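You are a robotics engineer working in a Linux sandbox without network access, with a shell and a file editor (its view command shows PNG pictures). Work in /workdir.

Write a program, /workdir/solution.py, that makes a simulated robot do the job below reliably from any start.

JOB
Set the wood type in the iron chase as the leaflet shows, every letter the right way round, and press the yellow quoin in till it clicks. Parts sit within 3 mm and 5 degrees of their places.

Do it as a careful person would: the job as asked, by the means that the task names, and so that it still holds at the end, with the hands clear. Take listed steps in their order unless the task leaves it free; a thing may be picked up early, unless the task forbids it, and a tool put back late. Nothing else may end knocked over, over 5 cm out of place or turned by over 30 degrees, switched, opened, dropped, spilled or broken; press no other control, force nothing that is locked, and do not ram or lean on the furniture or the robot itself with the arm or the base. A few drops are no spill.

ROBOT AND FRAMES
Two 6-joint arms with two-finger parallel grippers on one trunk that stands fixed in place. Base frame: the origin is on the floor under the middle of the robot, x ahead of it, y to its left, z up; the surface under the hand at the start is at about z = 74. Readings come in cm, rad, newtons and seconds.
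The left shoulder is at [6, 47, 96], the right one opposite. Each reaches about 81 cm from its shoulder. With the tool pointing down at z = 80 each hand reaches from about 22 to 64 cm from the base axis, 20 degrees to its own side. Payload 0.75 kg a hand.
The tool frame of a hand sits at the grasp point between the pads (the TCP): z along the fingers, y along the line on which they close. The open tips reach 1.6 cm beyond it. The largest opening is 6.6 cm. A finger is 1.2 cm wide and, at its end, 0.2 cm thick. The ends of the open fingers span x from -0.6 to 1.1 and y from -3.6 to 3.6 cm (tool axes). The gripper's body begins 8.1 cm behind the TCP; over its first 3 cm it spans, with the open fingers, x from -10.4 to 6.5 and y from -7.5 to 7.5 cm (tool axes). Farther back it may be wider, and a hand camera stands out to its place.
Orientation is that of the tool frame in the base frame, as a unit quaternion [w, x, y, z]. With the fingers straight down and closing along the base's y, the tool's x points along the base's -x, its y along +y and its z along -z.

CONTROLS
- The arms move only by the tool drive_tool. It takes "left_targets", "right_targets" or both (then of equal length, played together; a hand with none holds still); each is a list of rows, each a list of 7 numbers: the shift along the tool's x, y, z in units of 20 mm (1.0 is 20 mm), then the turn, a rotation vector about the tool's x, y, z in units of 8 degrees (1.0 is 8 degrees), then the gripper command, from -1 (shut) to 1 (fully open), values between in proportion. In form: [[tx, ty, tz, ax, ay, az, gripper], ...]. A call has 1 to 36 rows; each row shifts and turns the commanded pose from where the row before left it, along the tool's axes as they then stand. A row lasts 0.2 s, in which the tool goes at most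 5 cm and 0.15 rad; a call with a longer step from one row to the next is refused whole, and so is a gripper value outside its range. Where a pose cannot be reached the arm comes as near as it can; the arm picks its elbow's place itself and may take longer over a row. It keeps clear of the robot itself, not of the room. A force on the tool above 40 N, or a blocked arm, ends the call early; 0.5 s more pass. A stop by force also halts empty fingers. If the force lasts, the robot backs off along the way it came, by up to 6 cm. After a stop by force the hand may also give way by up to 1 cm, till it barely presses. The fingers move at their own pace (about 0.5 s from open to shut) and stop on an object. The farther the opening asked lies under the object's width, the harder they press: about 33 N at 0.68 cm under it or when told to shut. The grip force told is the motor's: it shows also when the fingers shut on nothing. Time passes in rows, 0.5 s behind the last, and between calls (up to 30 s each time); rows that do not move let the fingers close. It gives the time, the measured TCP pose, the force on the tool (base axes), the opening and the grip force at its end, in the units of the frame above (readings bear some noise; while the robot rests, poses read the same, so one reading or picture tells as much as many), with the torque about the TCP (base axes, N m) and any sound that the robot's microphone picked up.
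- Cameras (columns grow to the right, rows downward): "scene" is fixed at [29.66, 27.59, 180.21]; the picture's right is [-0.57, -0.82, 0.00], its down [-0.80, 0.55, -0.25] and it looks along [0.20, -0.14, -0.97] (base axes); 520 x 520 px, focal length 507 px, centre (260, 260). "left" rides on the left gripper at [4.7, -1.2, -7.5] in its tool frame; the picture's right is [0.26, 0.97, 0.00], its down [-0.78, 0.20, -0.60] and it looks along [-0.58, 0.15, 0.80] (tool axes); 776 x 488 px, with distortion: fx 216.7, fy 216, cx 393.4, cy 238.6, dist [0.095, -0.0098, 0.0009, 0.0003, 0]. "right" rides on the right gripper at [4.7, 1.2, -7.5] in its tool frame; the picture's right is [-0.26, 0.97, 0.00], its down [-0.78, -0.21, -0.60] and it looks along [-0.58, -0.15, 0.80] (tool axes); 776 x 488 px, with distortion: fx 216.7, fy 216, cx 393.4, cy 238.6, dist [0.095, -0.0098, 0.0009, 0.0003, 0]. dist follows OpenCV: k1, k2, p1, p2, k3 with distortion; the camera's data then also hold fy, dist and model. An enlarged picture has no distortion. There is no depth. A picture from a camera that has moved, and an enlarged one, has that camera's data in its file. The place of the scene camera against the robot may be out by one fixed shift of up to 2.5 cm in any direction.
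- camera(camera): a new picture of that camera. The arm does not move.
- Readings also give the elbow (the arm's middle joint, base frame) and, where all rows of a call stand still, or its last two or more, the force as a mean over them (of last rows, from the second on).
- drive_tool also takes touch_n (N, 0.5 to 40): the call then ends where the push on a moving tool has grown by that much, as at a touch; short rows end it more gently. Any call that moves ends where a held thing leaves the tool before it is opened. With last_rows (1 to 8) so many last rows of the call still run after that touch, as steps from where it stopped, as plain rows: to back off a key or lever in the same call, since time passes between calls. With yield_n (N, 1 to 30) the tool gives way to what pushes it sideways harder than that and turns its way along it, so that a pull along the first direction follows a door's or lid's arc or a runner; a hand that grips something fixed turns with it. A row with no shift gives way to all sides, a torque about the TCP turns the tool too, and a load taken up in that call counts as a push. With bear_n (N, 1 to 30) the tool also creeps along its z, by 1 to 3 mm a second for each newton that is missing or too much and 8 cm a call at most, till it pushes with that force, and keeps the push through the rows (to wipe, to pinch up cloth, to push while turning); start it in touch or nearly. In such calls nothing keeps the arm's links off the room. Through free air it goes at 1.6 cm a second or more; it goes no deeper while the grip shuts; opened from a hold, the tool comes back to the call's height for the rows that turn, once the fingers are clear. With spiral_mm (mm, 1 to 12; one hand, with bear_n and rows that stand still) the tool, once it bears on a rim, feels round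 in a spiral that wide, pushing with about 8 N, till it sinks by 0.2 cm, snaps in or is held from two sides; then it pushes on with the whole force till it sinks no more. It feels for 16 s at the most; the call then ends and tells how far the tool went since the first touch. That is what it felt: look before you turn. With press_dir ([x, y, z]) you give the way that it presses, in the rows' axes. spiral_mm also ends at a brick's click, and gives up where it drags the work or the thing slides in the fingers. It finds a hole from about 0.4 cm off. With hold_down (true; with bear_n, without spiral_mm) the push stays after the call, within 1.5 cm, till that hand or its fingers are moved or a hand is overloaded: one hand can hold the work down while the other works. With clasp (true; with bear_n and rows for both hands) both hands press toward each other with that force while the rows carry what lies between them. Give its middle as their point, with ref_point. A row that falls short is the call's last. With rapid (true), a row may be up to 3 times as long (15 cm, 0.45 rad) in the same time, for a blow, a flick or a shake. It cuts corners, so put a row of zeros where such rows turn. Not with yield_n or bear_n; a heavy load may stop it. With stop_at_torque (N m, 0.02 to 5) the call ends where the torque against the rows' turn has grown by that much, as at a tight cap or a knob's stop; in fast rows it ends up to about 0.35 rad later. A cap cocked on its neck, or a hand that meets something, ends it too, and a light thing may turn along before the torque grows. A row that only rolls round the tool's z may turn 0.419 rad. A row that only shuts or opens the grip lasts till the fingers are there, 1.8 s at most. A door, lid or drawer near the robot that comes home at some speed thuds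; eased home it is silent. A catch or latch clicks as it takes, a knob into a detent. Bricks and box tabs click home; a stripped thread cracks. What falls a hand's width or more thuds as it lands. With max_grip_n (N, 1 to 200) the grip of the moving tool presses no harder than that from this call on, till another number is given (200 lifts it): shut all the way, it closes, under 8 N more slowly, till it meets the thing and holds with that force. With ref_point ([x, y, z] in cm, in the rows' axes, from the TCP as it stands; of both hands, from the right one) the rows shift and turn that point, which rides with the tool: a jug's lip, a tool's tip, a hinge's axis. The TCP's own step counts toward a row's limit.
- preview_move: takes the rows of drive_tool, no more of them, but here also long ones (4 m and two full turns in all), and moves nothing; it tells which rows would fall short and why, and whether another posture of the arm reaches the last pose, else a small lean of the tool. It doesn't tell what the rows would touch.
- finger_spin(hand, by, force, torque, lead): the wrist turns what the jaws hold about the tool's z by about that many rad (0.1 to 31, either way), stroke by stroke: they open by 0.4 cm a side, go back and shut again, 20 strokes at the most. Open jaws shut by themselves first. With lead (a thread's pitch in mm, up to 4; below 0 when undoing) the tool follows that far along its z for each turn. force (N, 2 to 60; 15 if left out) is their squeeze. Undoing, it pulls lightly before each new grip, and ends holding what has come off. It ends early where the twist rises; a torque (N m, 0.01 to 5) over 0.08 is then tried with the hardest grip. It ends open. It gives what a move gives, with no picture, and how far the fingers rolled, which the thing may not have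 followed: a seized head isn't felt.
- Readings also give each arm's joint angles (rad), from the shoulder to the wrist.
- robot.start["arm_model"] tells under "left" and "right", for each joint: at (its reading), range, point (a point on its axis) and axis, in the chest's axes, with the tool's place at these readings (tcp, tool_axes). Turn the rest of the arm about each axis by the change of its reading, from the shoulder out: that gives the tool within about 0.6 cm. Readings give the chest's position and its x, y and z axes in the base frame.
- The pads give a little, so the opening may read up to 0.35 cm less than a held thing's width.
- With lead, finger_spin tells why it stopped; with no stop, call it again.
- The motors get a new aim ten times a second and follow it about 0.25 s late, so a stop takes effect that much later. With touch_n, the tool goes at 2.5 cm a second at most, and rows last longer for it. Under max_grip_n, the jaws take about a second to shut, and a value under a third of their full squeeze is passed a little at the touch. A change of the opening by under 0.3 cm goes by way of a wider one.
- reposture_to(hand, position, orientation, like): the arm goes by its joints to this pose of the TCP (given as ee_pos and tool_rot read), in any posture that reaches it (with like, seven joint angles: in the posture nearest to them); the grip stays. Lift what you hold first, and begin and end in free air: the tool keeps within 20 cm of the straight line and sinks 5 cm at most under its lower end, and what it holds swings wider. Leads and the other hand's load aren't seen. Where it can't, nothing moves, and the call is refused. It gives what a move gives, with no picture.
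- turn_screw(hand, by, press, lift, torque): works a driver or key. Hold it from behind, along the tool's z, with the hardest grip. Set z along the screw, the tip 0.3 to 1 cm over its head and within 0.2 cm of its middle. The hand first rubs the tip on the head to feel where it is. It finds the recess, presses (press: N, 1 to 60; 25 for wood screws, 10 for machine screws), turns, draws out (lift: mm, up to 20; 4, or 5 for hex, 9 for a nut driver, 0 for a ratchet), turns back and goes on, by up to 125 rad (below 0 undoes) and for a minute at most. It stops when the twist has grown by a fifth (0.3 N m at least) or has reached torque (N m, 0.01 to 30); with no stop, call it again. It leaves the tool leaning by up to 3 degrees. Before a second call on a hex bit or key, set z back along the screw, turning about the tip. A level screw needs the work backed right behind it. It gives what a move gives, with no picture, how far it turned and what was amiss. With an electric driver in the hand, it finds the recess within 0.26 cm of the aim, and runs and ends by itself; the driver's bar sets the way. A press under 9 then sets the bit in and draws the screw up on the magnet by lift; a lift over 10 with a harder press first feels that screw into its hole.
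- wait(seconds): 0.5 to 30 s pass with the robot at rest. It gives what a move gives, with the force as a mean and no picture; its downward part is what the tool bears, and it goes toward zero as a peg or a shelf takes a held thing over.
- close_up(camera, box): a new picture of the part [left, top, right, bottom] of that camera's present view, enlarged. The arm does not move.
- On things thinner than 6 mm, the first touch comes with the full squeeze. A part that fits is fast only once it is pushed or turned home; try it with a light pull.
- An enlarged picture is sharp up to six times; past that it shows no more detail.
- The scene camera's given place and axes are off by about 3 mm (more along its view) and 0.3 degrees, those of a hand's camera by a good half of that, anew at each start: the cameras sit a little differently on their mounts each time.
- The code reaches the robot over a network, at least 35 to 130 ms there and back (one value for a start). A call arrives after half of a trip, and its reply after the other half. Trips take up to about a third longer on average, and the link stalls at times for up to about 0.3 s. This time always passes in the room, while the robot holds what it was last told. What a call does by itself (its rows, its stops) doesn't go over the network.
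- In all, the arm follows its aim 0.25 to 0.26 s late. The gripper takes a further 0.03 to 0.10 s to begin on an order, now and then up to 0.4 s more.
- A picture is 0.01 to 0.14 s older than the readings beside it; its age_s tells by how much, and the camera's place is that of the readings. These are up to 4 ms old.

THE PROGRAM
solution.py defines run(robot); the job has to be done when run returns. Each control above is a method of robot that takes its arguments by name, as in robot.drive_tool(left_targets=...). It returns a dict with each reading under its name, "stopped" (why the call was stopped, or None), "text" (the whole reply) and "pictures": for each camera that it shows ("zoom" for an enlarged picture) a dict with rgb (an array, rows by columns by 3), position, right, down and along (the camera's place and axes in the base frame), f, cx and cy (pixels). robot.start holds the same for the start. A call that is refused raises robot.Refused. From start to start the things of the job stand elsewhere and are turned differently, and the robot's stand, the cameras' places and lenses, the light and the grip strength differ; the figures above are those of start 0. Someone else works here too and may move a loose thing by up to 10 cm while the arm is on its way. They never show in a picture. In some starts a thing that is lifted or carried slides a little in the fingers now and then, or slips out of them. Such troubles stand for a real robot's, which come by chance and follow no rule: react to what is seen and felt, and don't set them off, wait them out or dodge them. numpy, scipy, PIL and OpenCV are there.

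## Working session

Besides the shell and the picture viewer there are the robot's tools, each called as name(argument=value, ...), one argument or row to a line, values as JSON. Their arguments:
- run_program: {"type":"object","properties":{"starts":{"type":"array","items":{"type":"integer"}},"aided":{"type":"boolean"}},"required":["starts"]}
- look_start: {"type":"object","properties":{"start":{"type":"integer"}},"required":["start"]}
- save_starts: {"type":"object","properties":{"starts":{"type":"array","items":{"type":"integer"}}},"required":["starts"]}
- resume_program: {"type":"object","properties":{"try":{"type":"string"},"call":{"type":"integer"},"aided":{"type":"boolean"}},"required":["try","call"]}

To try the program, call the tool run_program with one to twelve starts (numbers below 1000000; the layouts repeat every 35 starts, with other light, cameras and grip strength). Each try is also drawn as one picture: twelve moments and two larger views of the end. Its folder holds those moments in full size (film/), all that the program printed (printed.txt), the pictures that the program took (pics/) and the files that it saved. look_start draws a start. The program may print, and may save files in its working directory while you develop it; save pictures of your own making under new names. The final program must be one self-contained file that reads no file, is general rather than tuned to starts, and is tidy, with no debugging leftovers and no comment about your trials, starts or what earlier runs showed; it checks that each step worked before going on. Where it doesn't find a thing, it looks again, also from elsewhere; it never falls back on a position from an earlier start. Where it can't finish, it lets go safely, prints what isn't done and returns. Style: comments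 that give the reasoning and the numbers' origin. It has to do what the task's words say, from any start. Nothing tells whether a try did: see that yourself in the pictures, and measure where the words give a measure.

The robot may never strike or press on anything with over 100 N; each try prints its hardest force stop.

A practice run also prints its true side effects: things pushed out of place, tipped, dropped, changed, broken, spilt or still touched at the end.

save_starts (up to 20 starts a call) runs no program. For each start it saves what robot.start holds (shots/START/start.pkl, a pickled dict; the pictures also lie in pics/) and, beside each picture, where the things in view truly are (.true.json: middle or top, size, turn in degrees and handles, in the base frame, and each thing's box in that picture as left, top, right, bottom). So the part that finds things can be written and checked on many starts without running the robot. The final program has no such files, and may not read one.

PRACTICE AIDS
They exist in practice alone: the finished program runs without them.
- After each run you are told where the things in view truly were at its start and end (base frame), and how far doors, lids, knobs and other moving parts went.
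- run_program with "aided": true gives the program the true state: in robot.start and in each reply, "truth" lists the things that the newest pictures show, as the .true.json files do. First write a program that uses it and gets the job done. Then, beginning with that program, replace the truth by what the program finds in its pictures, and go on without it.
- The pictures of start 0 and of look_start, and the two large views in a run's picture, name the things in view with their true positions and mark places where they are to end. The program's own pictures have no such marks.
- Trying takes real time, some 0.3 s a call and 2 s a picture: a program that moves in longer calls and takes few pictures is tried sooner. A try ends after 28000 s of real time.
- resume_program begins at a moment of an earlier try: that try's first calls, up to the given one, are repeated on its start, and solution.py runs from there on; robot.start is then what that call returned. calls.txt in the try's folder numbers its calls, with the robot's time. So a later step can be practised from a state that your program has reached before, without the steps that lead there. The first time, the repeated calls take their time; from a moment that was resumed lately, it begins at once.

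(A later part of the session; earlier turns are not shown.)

run_program(
  starts=[250,251,252,253,254,255,256,257,258,259,260,261],
)

```text
start 250: the program ran to its end; ended at 1214 s after 638 calls; force stops 0; side effects: none; picture: runs/046_start250/film.png
truly, at the start (base frame, cm): letter m block middle [35.9, -13.1, 76.1], turned 115.0 degrees; letter e block middle [62.2, -22.4, 75.2], turned -43.0 degrees; letter r block middle [55.0, 45.1, 76.1], turned -61.0 degrees; letter r block middle [46.5, -21.7, 75.2], turned 46.0 degrees; letter y block middle [63.3, 14.1, 75.2], turned 79.0 degrees; spacing strip middle [37.6, 55.4, 74.6], turned -26.0 degrees; star ornament middle [36.8, -0.4, 76.1], turned -138.0 degrees; letter a block middle [52.7, -14.2, 76.1], turned 101.0 degrees; letter n block middle [60.9, -4.8, 75.7], turned -172.0 degrees; letter d block middle [45.9, 34.7, 76.1], turned -43.0 degrees; star ornament middle [36.7, 29.3, 76.1], turned 178.0 degrees; spacing strip middle [44.5, -5.8, 75.5], turned 75.0 degrees; letter b block middle [31.3, 42.3, 76.1], turned 161.0 degrees; letter r block middle [58.1, -13.1, 76.1], turned -107.0 degrees; letter i block middle [53.6, 32.2, 76.1], turned -7.0 degrees; letter g block middle [40.3, 45.7, 76.1], turned -94.0 degrees
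truly, at the end (base frame, cm): letter m block middle [54.0, 9.4, 76.4], turned -90.0 degrees; letter e block middle [54.0, 12.9, 76.4], turned -90.0 degrees; letter r block middle [54.0, 18.8, 76.4], turned -90.0 degrees; letter r block middle [43.8, 11.6, 76.4], turned -90.0 degrees; letter y block middle [54.0, 21.9, 76.4], turned -90.0 degrees; spacing strip middle [46.4, 15.5, 75.8], turned 90.0 degrees; star ornament middle [48.9, 21.9, 76.4], turned -180.0 degrees; letter a block middle [48.9, 12.4, 76.4], turned -90.0 degrees; letter n block middle [48.9, 15.8, 76.4], turned -90.0 degrees; letter d block middle [48.9, 18.8, 76.4], turned -90.0 degrees; star ornament middle [49.0, 8.9, 76.4], turned -180.0 degrees; spacing strip middle [51.5, 15.5, 75.8], turned 90.0 degrees; letter b block middle [43.9, 8.6, 76.4], turned -90.0 degrees; letter r block middle [54.0, 15.8, 76.4], turned -90.0 degrees; letter i block middle [43.8, 13.9, 76.4], turned -90.0 degrees; letter g block middle [43.8, 16.2, 76.4], turned -90.0 degrees
Setback: the fingers didn't get down beside R
Setback: the fingers didn't get down beside strip
Done: the type is set and the quoin has clicked.

start 251: the program ran to its end; ended at 961 s after 529 calls; force stops 0; side effects: none; picture: runs/046_start251/film.png
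truly, at the start (base frame, cm): letter m block middle [58.1, -11.3, 75.2], turned -152.0 degrees; letter e block middle [49.9, -24.4, 76.1], turned 81.0 degrees; letter r block middle [52.8, 29.8, 75.2], turned -128.0 degrees; letter r block middle [31.1, -24.6, 76.1], turned 81.0 degrees; letter y block middle [35.5, 9.2, 76.1], turned -94.0 degrees; spacing strip middle [26.5, 12.0, 75.5], turned -90.0 degrees; star ornament middle [49.2, -31.5, 76.1], turned -153.0 degrees; letter a block middle [53.1, -47.1, 75.2], turned 57.0 degrees; letter n block middle [27.8, -47.0, 75.2], turned -109.0 degrees; letter d block middle [58.0, 8.6, 75.2], turned 146.0 degrees; star ornament middle [39.2, 31.4, 75.2], turned 147.0 degrees; spacing strip middle [26.5, -31.0, 75.5], turned -90.0 degrees; letter b block middle [52.2, 19.9, 76.1], turned 98.0 degrees; letter r block middle [38.2, -46.3, 75.2], turned -112.0 degrees; letter i block middle [40.9, -23.7, 76.1], turned 1.0 degrees; letter g block middle [43.1, 20.5, 76.1], turned 87.0 degrees
truly, at the end (base frame, cm): letter m block middle [49.1, -15.4, 76.4], turned -90.0 degrees; letter e block middle [49.1, -11.8, 76.4], turned -90.0 degrees; letter r block middle [38.9, -13.1, 76.4], turned -90.0 degrees; letter r block middle [49.1, -5.9, 76.4], turned -90.0 degrees; letter y block middle [49.1, -2.8, 76.4], turned -90.0 degrees; spacing strip middle [46.5, -9.3, 75.8], turned -90.0 degrees; star ornament middle [44.0, -2.8, 76.4], turned 90.0 degrees; letter a block middle [44.0, -12.3, 76.4], turned -90.0 degrees; letter n block middle [44.0, -8.9, 76.4], turned -90.0 degrees; letter d block middle [44.0, -5.9, 76.4], turned -90.0 degrees; star ornament middle [44.0, -15.9, 76.4], turned -180.0 degrees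; spacing strip middle [41.4, -9.3, 75.8], turned -90.0 degrees; letter b block middle [38.9, -16.1, 76.4], turned -90.0 degrees; letter r block middle [49.1, -8.9, 76.4], turned -90.0 degrees; letter i block middle [38.9, -10.8, 76.4], turned -90.0 degrees; letter g block middle [38.9, -8.5, 76.4], turned -90.0 degrees
Done: the type is set and the quoin has clicked.

start 252: the program ran to its end; ended at 920 s after 475 calls; force stops 0; side effects: none; picture: runs/046_start252/film.png
truly, at the start (base frame, cm): letter m block middle [38.8, -5.7, 76.1], turned -16.0 degrees; letter e block middle [34.4, -18.5, 75.6], turned -19.0 degrees; letter r block middle [35.2, 44.6, 76.1], turned 67.0 degrees; letter r block middle [31.5, -6.1, 76.1], turned -80.0 degrees; letter y block middle [33.2, 31.1, 76.1], turned 13.0 degrees; spacing strip middle [26.5, 37.0, 75.5], turned -90.0 degrees; star ornament middle [32.1, -10.9, 76.1], turned 4.0 degrees; letter a block middle [34.1, -24.4, 75.2], turned -13.0 degrees; letter n block middle [51.5, -22.0, 75.2], turned -18.0 degrees; letter d block middle [58.5, 8.9, 75.2], turned -55.0 degrees; star ornament middle [58.0, 22.4, 75.2], turned 117.0 degrees; spacing strip middle [26.5, -6.0, 75.5], turned -90.0 degrees; letter b block middle [50.0, 45.3, 76.1], turned 120.0 degrees; letter r block middle [56.3, 1.8, 75.6], turned 74.0 degrees; letter i block middle [34.6, 39.5, 76.1], turned -134.0 degrees; letter g block middle [51.6, 55.8, 75.2], turned 120.0 degrees
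truly, at the end (base frame, cm): letter m block middle [49.1, 9.3, 76.4], turned -90.0 degrees; letter e block middle [49.1, 12.9, 76.4], turned -90.0 degrees; letter r block middle [38.9, 11.5, 76.4], turned -90.0 degrees; letter r block middle [49.1, 18.7, 76.4], turned -90.0 degrees; letter y block middle [49.1, 21.9, 76.4], turned -90.0 degrees; spacing strip middle [41.4, 15.3, 75.8], turned 90.0 degrees; star ornament middle [44.0, 21.8, 76.4], turned -180.0 degrees; letter a block middle [44.0, 12.3, 76.4], turned -90.0 degrees; letter n block middle [44.0, 15.7, 76.4], turned 90.0 degrees; letter d block middle [44.0, 18.7, 76.4], turned -90.0 degrees; star ornament middle [44.0, 8.8, 76.4], turned -180.0 degrees; spacing strip middle [46.5, 15.3, 75.8], turned 90.0 degrees; letter b block middle [38.9, 8.6, 76.4], turned -90.0 degrees; letter r block middle [49.1, 15.7, 76.4], turned -90.0 degrees; letter i block middle [38.9, 13.8, 76.4], turned 90.0 degrees; letter g block middle [38.9, 16.2, 76.4], turned -90.0 degrees
Done: the type is set and the quoin has clicked.

start 253: the program ran to its end; ended at 1122 s after 581 calls; force stops 0; side effects: none; picture: runs/046_start253/film.png
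truly, at the start (base frame, cm): letter m block middle [61.6, -6.9, 75.6], turned -80.0 degrees; letter e block middle [33.9, -28.4, 75.2], turned 6.0 degrees; letter r block middle [64.5, 16.6, 75.2], turned 22.0 degrees; letter r block middle [51.6, -17.4, 76.1], turned 93.0 degrees; letter y block middle [60.3, 33.1, 75.8], turned 156.0 degrees; spacing strip middle [30.5, 34.1, 75.5], turned -101.0 degrees; star ornament middle [55.6, -33.1, 75.2], turned 159.0 degrees; letter a block middle [54.4, -10.0, 76.1], turned -45.0 degrees; letter n block middle [49.8, -27.1, 75.9], turned 126.0 degrees; letter d block middle [49.4, 45.0, 75.2], turned -160.0 degrees; star ornament middle [30.6, 20.0, 76.1], turned 17.0 degrees; spacing strip middle [35.9, -16.1, 75.5], turned -5.0 degrees; letter b block middle [36.3, 29.6, 76.1], turned 110.0 degrees; letter r block middle [56.6, -21.8, 76.1], turned -8.0 degrees; letter i block middle [64.7, 7.4, 75.2], turned 88.0 degrees; letter g block middle [47.5, 23.1, 76.1], turned 141.0 degrees
truly, at the end (base frame, cm): letter m block middle [54.1, -0.7, 76.4], turned -90.0 degrees; letter e block middle [54.1, 2.9, 76.4], turned -90.0 degrees; letter r block middle [54.1, 5.7, 76.4], turned -90.0 degrees; letter r block middle [54.1, 8.7, 76.4], turned -90.0 degrees; letter y block middle [54.1, 11.9, 76.4], turned -90.0 degrees; spacing strip middle [46.4, 5.4, 75.8], turned 90.0 degrees; star ornament middle [49.0, 11.8, 76.4], turned 90.0 degrees; letter a block middle [49.0, 2.3, 76.4], turned -90.0 degrees; letter n block middle [49.0, 5.7, 76.4], turned -90.0 degrees; letter d block middle [49.0, 8.7, 76.4], turned -90.0 degrees; star ornament middle [49.0, -1.2, 76.4], turned 90.0 degrees; spacing strip middle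 [51.5, 5.3, 75.8], turned -90.0 degrees; letter b block middle [43.9, -1.5, 76.4], turned -90.0 degrees; letter r block middle [43.9, 1.5, 76.4], turned -90.0 degrees; letter i block middle [43.9, 3.8, 76.4], turned 90.0 degrees; letter g block middle [43.9, 6.1, 76.4], turned -90.0 degrees
Setback: the fingers didn't get down beside R
Setback: I isn't where it was
Done: the type is set and the quoin has clicked.

start 254: the program ran to its end; ended at 1020 s after 511 calls; force stops 0; side effects: none; picture: runs/046_start254/film.png
truly, at the start (base frame, cm): letter m block middle [48.1, -33.8, 75.2], turned -67.0 degrees; letter e block middle [43.1, -16.9, 76.1], turned -1.0 degrees; letter r block middle [61.6, 41.7, 75.2], turned -79.0 degrees; letter r block middle [58.2, -11.0, 76.1], turned 68.0 degrees; letter y block middle [48.7, 25.5, 76.1], turned -33.0 degrees; spacing strip middle [30.7, 36.3, 75.5], turned 74.0 degrees; star ornament middle [55.0, -18.4, 76.1], turned -110.0 degrees; letter a block middle [38.3, -32.9, 75.2], turned 67.0 degrees; letter n block middle [36.2, -13.5, 76.1], turned 6.0 degrees; letter d block middle [29.9, 18.7, 76.1], turned 63.0 degrees; star ornament middle [35.8, 18.6, 76.1], turned 3.0 degrees; spacing strip middle [31.5, -16.0, 75.5], turned -90.0 degrees; letter b block middle [62.0, 34.2, 75.2], turned 76.0 degrees; letter r block middle [61.9, 12.3, 75.2], turned -102.0 degrees; letter i block middle [60.8, 23.0, 75.7], turned -50.0 degrees; letter g block middle [37.3, 41.8, 75.2], turned 96.0 degrees
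truly, at the end (base frame, cm): letter m block middle [54.4, -0.7, 76.4], turned -90.0 degrees; letter e block middle [54.4, 2.9, 76.4], turned -90.0 degrees; letter r block middle [44.2, 1.4, 76.4], turned -90.0 degrees; letter r block middle [54.3, 8.7, 76.4], turned -90.0 degrees; letter y block middle [54.3, 11.9, 76.4], turned -90.0 degrees; spacing strip middle [46.7, 5.3, 75.8], turned 90.0 degrees; star ornament middle [49.2, 11.8, 76.4], turned 90.0 degrees; letter a block middle [49.3, 2.3, 76.4], turned -90.0 degrees; letter n block middle [49.3, 5.7, 76.4], turned 90.0 degrees; letter d block middle [49.2, 8.7, 76.4], turned -90.0 degrees; star ornament middle [49.3, -1.2, 76.4], turned -180.0 degrees; spacing strip middle [51.8, 5.3, 75.8], turned -90.0 degrees; letter b block middle [44.2, -1.5, 76.4], turned -90.0 degrees; letter r block middle [54.4, 5.7, 76.4], turned -90.0 degrees; letter i block middle [44.2, 3.7, 76.4], turned -90.0 degrees; letter g block middle [44.2, 6.1, 76.4], turned -90.0 degrees
Done: the type is set and the quoin has clicked.

start 255: the program ran to its end; ended at 1250 s after 648 calls; force stops 0; side effects: none; picture: runs/046_start255/film.png
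truly, at the start (base frame, cm): letter m block middle [35.6, -1.2, 76.1], turned 99.0 degrees; letter e block middle [52.6, -8.2, 76.1], turned -175.0 degrees; letter r block middle [29.2, 39.5, 75.2], turned 177.0 degrees; letter r block middle [60.4, -20.3, 75.8], turned -33.0 degrees; letter y block middle [55.0, 32.5, 76.1], turned 163.0 degrees; spacing strip middle [61.2, 19.0, 74.6], turned 93.0 degrees; star ornament middle [32.7, -32.3, 75.2], turned 67.0 degrees; letter a block middle [47.4, -28.0, 75.7], turned -25.0 degrees; letter n block middle [45.0, -21.1, 76.1], turned -29.0 degrees; letter d block middle [51.7, 26.4, 76.1], turned 108.0 degrees; star ornament middle [31.7, 21.9, 76.1], turned 28.0 degrees; spacing strip middle [31.5, -16.0, 75.5], turned -90.0 degrees; letter b block middle [46.5, 27.1, 76.1], turned -4.0 degrees; letter r block middle [35.3, -15.9, 76.1], turned -176.0 degrees; letter i block middle [58.1, 46.5, 75.2], turned 174.0 degrees; letter g block middle [40.4, 44.6, 75.2], turned -87.0 degrees
truly, at the end (base frame, cm): letter m block middle [54.1, -0.8, 76.4], turned -90.0 degrees; letter e block middle [54.1, 2.8, 76.4], turned -90.0 degrees; letter r block middle [43.9, 1.4, 76.4], turned -90.0 degrees; letter r block middle [54.1, 8.6, 76.4], turned -90.0 degrees; letter y block middle [54.1, 11.8, 76.4], turned -90.0 degrees; spacing strip middle [51.6, 5.3, 75.8], turned 90.0 degrees; star ornament middle [49.0, 11.7, 76.4], turned -180.0 degrees; letter a block middle [49.0, 2.2, 76.4], turned -90.0 degrees; letter n block middle [49.0, 5.6, 76.4], turned -90.0 degrees; letter d block middle [49.0, 8.6, 76.4], turned -90.0 degrees; star ornament middle [49.0, -1.3, 76.4], turned -180.0 degrees; spacing strip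 middle [46.5, 5.3, 75.8], turned -90.0 degrees; letter b block middle [43.9, -1.5, 76.4], turned -90.0 degrees; letter r block middle [54.1, 5.6, 76.4], turned -90.0 degrees; letter i block middle [43.9, 3.7, 76.4], turned -90.0 degrees; letter g block middle [43.9, 6.1, 76.4], turned -90.0 degrees
Setback: the fingers closed on nothing at strip
Setback: the fingers closed on nothing at strip
Done: the type is set and the quoin has clicked.

start 256: the program ran to its end; ended at 1048 s after 534 calls; force stops 0; side effects: none; picture: runs/046_start256/film.png
truly, at the start (base frame, cm): letter m block middle [55.5, -19.6, 76.1], turned -129.0 degrees; letter e block middle [61.3, -12.6, 75.5], turned -8.0 degrees; letter r block middle [29.3, 32.8, 75.2], turned -122.0 degrees; letter r block middle [40.2, -33.3, 76.1], turned -150.0 degrees; letter y block middle [60.5, 11.7, 75.8], turned 162.0 degrees; spacing strip middle [32.7, 18.8, 75.5], turned 92.0 degrees; star ornament middle [64.9, -29.5, 75.2], turned 174.0 degrees; letter a block middle [34.4, -42.9, 75.2], turned 85.0 degrees; letter n block middle [48.4, -38.9, 75.2], turned -106.0 degrees; letter d block middle [51.8, 24.3, 76.1], turned 0.0 degrees; star ornament middle [57.4, 26.0, 76.1], turned 14.0 degrees; spacing strip middle [31.5, -26.0, 75.5], turned -90.0 degrees; letter b block middle [48.4, 34.0, 75.2], turned 11.0 degrees; letter r block middle [63.7, -22.7, 75.2], turned 67.0 degrees; letter i block middle [34.6, -13.6, 76.1], turned -31.0 degrees; letter g block middle [40.1, 9.2, 76.1], turned -94.0 degrees
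truly, at the end (base frame, cm): letter m block middle [54.0, -10.4, 76.4], turned -90.0 degrees; letter e block middle [54.0, -6.8, 76.4], turned -90.0 degrees; letter r block middle [43.8, -8.2, 76.4], turned -90.0 degrees; letter r block middle [54.0, -3.9, 76.4], turned -90.0 degrees; letter y block middle [54.0, 2.2, 76.4], turned -90.0 degrees; spacing strip middle [46.4, -4.3, 75.8], turned 90.0 degrees; star ornament middle [48.9, 2.2, 76.4], turned -90.0 degrees; letter a block middle [48.9, -7.3, 76.4], turned -90.0 degrees; letter n block middle [48.9, -3.9, 76.4], turned 90.0 degrees; letter d block middle [48.9, -0.9, 76.4], turned -90.0 degrees; star ornament middle [48.9, -10.8, 76.4], turned -90.0 degrees; spacing strip middle [51.5, -4.3, 75.8], turned 90.0 degrees; letter b block middle [43.8, -11.2, 76.4], turned -90.0 degrees; letter r block middle [54.0, -0.9, 76.4], turned -90.0 degrees; letter i block middle [43.8, -5.9, 76.4], turned -90.0 degrees; letter g block middle [43.8, -3.5, 76.4], turned -90.0 degrees
Done: the type is set and the quoin has clicked.

start 257: the program ran to its end; ended at 1092 s after 582 calls; force stops 0; side effects: none; picture: runs/046_start257/film.png
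truly, at the start (base frame, cm): letter m block middle [56.3, -6.9, 76.1], turned 101.0 degrees; letter e block middle [46.1, -23.3, 75.6], turned 175.0 degrees; letter r block middle [46.4, 49.7, 75.2], turned -172.0 degrees; letter r block middle [38.4, -7.0, 76.1], turned -146.0 degrees; letter y block middle [52.2, 38.3, 76.1], turned -142.0 degrees; spacing strip middle [31.5, 32.0, 75.5], turned -90.0 degrees; star ornament middle [60.3, -17.5, 75.8], turned 14.0 degrees; letter a block middle [53.1, -19.0, 76.1], turned 173.0 degrees; letter n block middle [47.9, -3.3, 76.1], turned 8.0 degrees; letter d block middle [59.1, 41.6, 76.1], turned 143.0 degrees; star ornament middle [37.9, 50.7, 75.2], turned -115.0 degrees; spacing strip middle [35.6, -21.6, 75.5], turned -157.0 degrees; letter b block middle [52.2, 44.9, 75.2], turned 116.0 degrees; letter r block middle [62.9, 15.5, 75.2], turned -142.0 degrees; letter i block middle [62.5, 22.0, 75.2], turned -71.0 degrees; letter g block middle [37.8, 32.1, 76.1], turned -29.0 degrees
truly, at the end (base frame, cm): letter m block middle [54.0, 4.3, 76.4], turned -90.0 degrees; letter e block middle [54.0, 7.9, 76.4], turned -90.0 degrees; letter r block middle [43.8, 6.6, 76.4], turned -90.0 degrees; letter r block middle [54.0, 13.7, 76.4], turned -90.0 degrees; letter y block middle [54.0, 17.0, 76.4], turned -90.0 degrees; spacing strip middle [51.5, 10.3, 75.8], turned 90.0 degrees; star ornament middle [48.9, 3.8, 76.4], turned 90.0 degrees; letter a block middle [48.9, 7.3, 76.4], turned -90.0 degrees; letter n block middle [48.9, 10.7, 76.4], turned 90.0 degrees; letter d block middle [48.9, 13.7, 76.4], turned -90.0 degrees; star ornament middle [48.9, 16.9, 76.4], turned 0.0 degrees; spacing strip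 middle [46.4, 10.4, 75.8], turned 90.0 degrees; letter b block middle [43.8, 3.6, 76.4], turned -90.0 degrees; letter r block middle [54.0, 10.7, 76.4], turned -90.0 degrees; letter i block middle [43.8, 8.9, 76.4], turned -90.0 degrees; letter g block middle [43.8, 11.2, 76.4], turned -90.0 degrees
Setback: something has been moved near E
Setback: the fingers closed on nothing at strip
Done: the type is set and the quoin has clicked.

start 258: the program ran to its end; ended at 1134 s after 564 calls; force stops 0; side effects: none; picture: runs/046_start258/film.png
truly, at the start (base frame, cm): letter m block middle [43.8, -9.1, 76.1], turned -65.0 degrees; letter e block middle [36.8, -35.4, 75.2], turned -82.0 degrees; letter r block middle [56.6, 0.5, 75.2], turned 161.0 degrees; letter r block middle [30.7, -1.0, 76.1], turned 17.0 degrees; letter y block middle [46.7, 40.2, 75.2], turned -66.0 degrees; spacing strip middle [26.5, 27.0, 75.5], turned -90.0 degrees; star ornament middle [46.1, -35.7, 75.2], turned -127.0 degrees; letter a block middle [58.2, -7.8, 75.2], turned 122.0 degrees; letter n block middle [58.3, -17.3, 75.2], turned 28.0 degrees; letter d block middle [46.7, 33.8, 76.1], turned 5.0 degrees; star ornament middle [58.9, 18.8, 75.2], turned -113.0 degrees; spacing strip middle [28.1, -19.4, 75.5], turned -91.0 degrees; letter b block middle [46.1, 28.5, 76.1], turned -26.0 degrees; letter r block middle [48.6, -17.0, 76.1], turned -23.0 degrees; letter i block middle [34.3, 34.1, 76.1], turned -5.0 degrees; letter g block middle [33.1, 25.6, 76.1], turned 165.0 degrees
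truly, at the end (base frame, cm): letter m block middle [49.0, -0.6, 76.4], turned -90.0 degrees; letter e block middle [49.0, 2.9, 76.4], turned -90.0 degrees; letter r block middle [49.0, 8.8, 76.4], turned -90.0 degrees; letter r block middle [49.0, 5.8, 76.4], turned -90.0 degrees; letter y block middle [49.0, 11.9, 76.4], turned -90.0 degrees; spacing strip middle [46.5, 5.4, 75.8], turned -90.0 degrees; star ornament middle [43.9, 11.9, 76.4], turned 0.0 degrees; letter a block middle [43.9, 2.4, 76.4], turned -90.0 degrees; letter n block middle [43.9, 5.8, 76.4], turned 90.0 degrees; letter d block middle [43.9, 8.8, 76.4], turned -90.0 degrees; star ornament middle [43.9, -1.1, 76.4], turned -180.0 degrees; spacing strip middle [41.4, 5.4, 75.8], turned 90.0 degrees; letter b block middle [38.8, -1.4, 76.4], turned -90.0 degrees; letter r block middle [38.8, 1.6, 76.4], turned -90.0 degrees; letter i block middle [38.8, 3.9, 76.4], turned 90.0 degrees; letter g block middle [38.8, 6.2, 76.4], turned -90.0 degrees
Setback: strip isn't where it was
Done: the type is set and the quoin has clicked.

start 259: the program ran to its end; ended at 1040 s after 550 calls; force stops 0; side effects: none; picture: runs/046_start259/film.png
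truly, at the start (base frame, cm): letter m block middle [42.7, -23.7, 76.1], turned -93.0 degrees; letter e block middle [28.2, -29.3, 76.1], turned 152.0 degrees; letter r block middle [39.9, 23.7, 76.1], turned -111.0 degrees; letter r block middle [32.9, -15.4, 76.1], turned -138.0 degrees; letter y block middle [51.2, 28.6, 76.1], turned -109.0 degrees; spacing strip middle [28.6, 26.8, 75.5], turned -98.0 degrees; star ornament middle [56.4, -20.6, 75.6], turned -59.0 degrees; letter a block middle [52.5, -27.9, 76.1], turned -26.0 degrees; letter n block middle [55.7, -13.2, 75.7], turned 34.0 degrees; letter d block middle [56.7, -6.7, 75.2], turned -144.0 degrees; star ornament middle [56.2, 17.2, 75.6], turned -166.0 degrees; spacing strip middle [26.7, -17.6, 75.5], turned -83.0 degrees; letter b block middle [30.4, 14.3, 76.1], turned 15.0 degrees; letter r block middle [34.9, -33.7, 75.6], turned 148.0 degrees; letter i block middle [57.1, -0.3, 75.2], turned -67.0 degrees; letter g block middle [49.8, 38.5, 75.2], turned 2.0 degrees
truly, at the end (base frame, cm): letter m block middle [49.1, -5.7, 76.4], turned -90.0 degrees; letter e block middle [49.1, -2.2, 76.4], turned -90.0 degrees; letter r block middle [49.1, 3.7, 76.4], turned -90.0 degrees; letter r block middle [49.1, 0.7, 76.4], turned -90.0 degrees; letter y block middle [49.1, 6.9, 76.4], turned -90.0 degrees; spacing strip middle [41.5, 0.2, 75.8], turned -90.0 degrees; star ornament middle [44.0, 6.8, 76.4], turned 0.0 degrees; letter a block middle [44.0, -2.8, 76.4], turned -90.0 degrees; letter n block middle [44.0, 0.6, 76.4], turned 90.0 degrees; letter d block middle [44.0, 3.6, 76.4], turned -90.0 degrees; star ornament middle [44.0, -6.3, 76.4], turned 90.0 degrees; spacing strip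 middle [46.6, 0.2, 75.8], turned -90.0 degrees; letter b block middle [38.9, -6.5, 76.4], turned -90.0 degrees; letter r block middle [38.9, -3.6, 76.4], turned -90.0 degrees; letter i block middle [38.9, -1.3, 76.4], turned -90.0 degrees; letter g block middle [38.9, 1.1, 76.4], turned -90.0 degrees
Setback: stopped in row 30 (left hand): the held thing left the tool; the commanded pose is now the measured one
Done: the type is set and the quoin has clicked.

start 260: the program ran to its end; ended at 1126 s after 571 calls; force stops 0; side effects: none; picture: runs/046_start260/film.png
truly, at the start (base frame, cm): letter m block middle [54.3, -24.7, 76.1], turned -108.0 degrees; letter e block middle [44.1, -23.6, 76.1], turned 67.0 degrees; letter r block middle [61.4, 19.5, 75.6], turned -84.0 degrees; letter r block middle [40.4, -11.9, 76.1], turned 56.0 degrees; letter y block middle [61.2, 9.9, 75.7], turned 137.0 degrees; spacing strip middle [31.5, 27.0, 75.5], turned -90.0 degrees; star ornament middle [58.4, -13.6, 76.1], turned -102.0 degrees; letter a block middle [61.3, -20.8, 75.6], turned 163.0 degrees; letter n block middle [46.5, -28.7, 75.2], turned -78.0 degrees; letter d block middle [36.7, 28.4, 76.1], turned 94.0 degrees; star ornament middle [52.3, 19.6, 76.1], turned 138.0 degrees; spacing strip middle [34.3, -30.0, 75.2], turned -130.0 degrees; letter b block middle [54.9, 26.0, 76.1], turned 88.0 degrees; letter r block middle [62.3, -4.0, 75.2], turned 0.0 degrees; letter i block middle [53.3, 33.9, 76.1], turned -180.0 degrees; letter g block middle [32.2, 39.5, 75.6], turned 39.0 degrees
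truly, at the end (base frame, cm): letter m block middle [54.1, -0.7, 76.4], turned -90.0 degrees; letter e block middle [54.1, 2.9, 76.4], turned -90.0 degrees; letter r block middle [43.9, 1.5, 76.4], turned -90.0 degrees; letter r block middle [54.1, 8.7, 76.4], turned -90.0 degrees; letter y block middle [54.1, 11.9, 76.4], turned -90.0 degrees; spacing strip middle [51.5, 5.3, 75.8], turned -90.0 degrees; star ornament middle [49.0, 11.8, 76.4], turned 90.0 degrees; letter a block middle [49.0, 2.3, 76.4], turned -90.0 degrees; letter n block middle [49.0, 5.7, 76.4], turned 90.0 degrees; letter d block middle [49.0, 8.7, 76.4], turned -90.0 degrees; star ornament middle [49.0, -1.2, 76.4], turned 0.0 degrees; spacing strip middle [46.4, 5.3, 75.8], turned 90.0 degrees; letter b block middle [43.9, -1.4, 76.4], turned -90.0 degrees; letter r block middle [54.1, 5.7, 76.4], turned -90.0 degrees; letter i block middle [43.9, 3.8, 76.4], turned 90.0 degrees; letter g block middle [43.9, 6.2, 76.4], turned -90.0 degrees
Done: the type is set and the quoin has clicked.

start 261: the program ran to its end; ended at 866 s after 478 calls; force stops 0; side effects: none; picture: runs/046_start261/film.png
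truly, at the start (base frame, cm): letter m block middle [45.1, -17.1, 75.2], turned -100.0 degrees; letter e block middle [39.1, -10.0, 76.1], turned 12.0 degrees; letter r block middle [50.2, 48.7, 76.1], turned 115.0 degrees; letter r block middle [30.5, 16.7, 76.1], turned 176.0 degrees; letter y block middle [54.0, 2.6, 76.1], turned 171.0 degrees; spacing strip middle [37.8, 33.5, 75.5], turned 176.0 degrees; star ornament middle [39.4, -3.1, 76.1], turned 7.0 degrees; letter a block middle [57.9, 13.7, 75.2], turned -19.0 degrees; letter n block middle [47.0, 6.8, 76.1], turned -54.0 degrees; letter d block middle [56.5, 42.9, 75.6], turned 52.0 degrees; star ornament middle [37.0, 53.5, 75.8], turned 68.0 degrees; spacing strip middle [26.5, -1.0, 75.5], turned -90.0 degrees; letter b block middle [37.0, 6.1, 76.1], turned 42.0 degrees; letter r block middle [29.9, -16.7, 75.2], turned 139.0 degrees; letter i block middle [31.0, 43.2, 76.1], turned -73.0 degrees; letter g block middle [40.4, 61.3, 75.2], turned 27.0 degrees
truly, at the end (base frame, cm): letter m block middle [49.1, 14.3, 76.4], turned -90.0 degrees; letter e block middle [49.1, 17.9, 76.4], turned -90.0 degrees; letter r block middle [49.1, 23.7, 76.4], turned -90.0 degrees; letter r block middle [49.1, 20.7, 76.4], turned -90.0 degrees; letter y block middle [49.1, 26.9, 76.4], turned -90.0 degrees; spacing strip middle [46.5, 20.4, 75.8], turned -90.0 degrees; star ornament middle [44.0, 13.8, 76.4], turned -90.0 degrees; letter a block middle [44.0, 17.3, 76.4], turned -90.0 degrees; letter n block middle [44.0, 20.7, 76.4], turned -90.0 degrees; letter d block middle [44.0, 23.7, 76.4], turned -90.0 degrees; star ornament middle [44.0, 26.8, 76.4], turned 90.0 degrees; spacing strip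 middle [41.4, 20.3, 75.8], turned 90.0 degrees; letter b block middle [38.9, 13.6, 76.4], turned -90.0 degrees; letter r block middle [38.9, 16.5, 76.4], turned -90.0 degrees; letter i block middle [38.9, 18.8, 76.4], turned 90.0 degrees; letter g block middle [38.9, 21.2, 76.4], turned -90.0 degrees
Setback: M isn't where it was
Setback: the fingers didn't get down beside Y
Done: the type is set and the quoin has clicked.
```

```bash
cd /workdir; cat dev/ends.py | head -40; python3 dev/ends.py 046; ls runs/046_start250
```

```text
import sys,glob,json,re
from PIL import Image, ImageDraw
ds=sorted(sum((glob.glob('/workdir/runs/%s*'%p) for p in sys.argv[1:]),[]))
n=len(ds); cols=4 if n>6 else 3; S=400
o=Image.new('RGB',(cols*S,((n+cols-1)//cols)*S))
for k,d in enumerate(ds):
    fs=sorted(glob.glob(d+'/pics/*.png'),key=lambda f:int(re.findall(r'(\d+)_',f.split('/')[-1])[0]))
    last=max(i for i,f in enumerate(fs) if f.endswith('scene.png'))
    f=fs[min(last+1,len(fs)-1)]
    im=Image.open(f).convert('RGB').resize((S,S),Image.LANCZOS); ImageDraw.Draw(im).text((4,4),d.split('/')[-1]+' '+f.split('/')[-1],fill=(255,255,0))
    o.paste(im,((k%cols)*S,(k//cols)*S))
o.save('/tmp/a.png')
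calls.txt
film
film.png
pics
printed.txt
solution.py
```

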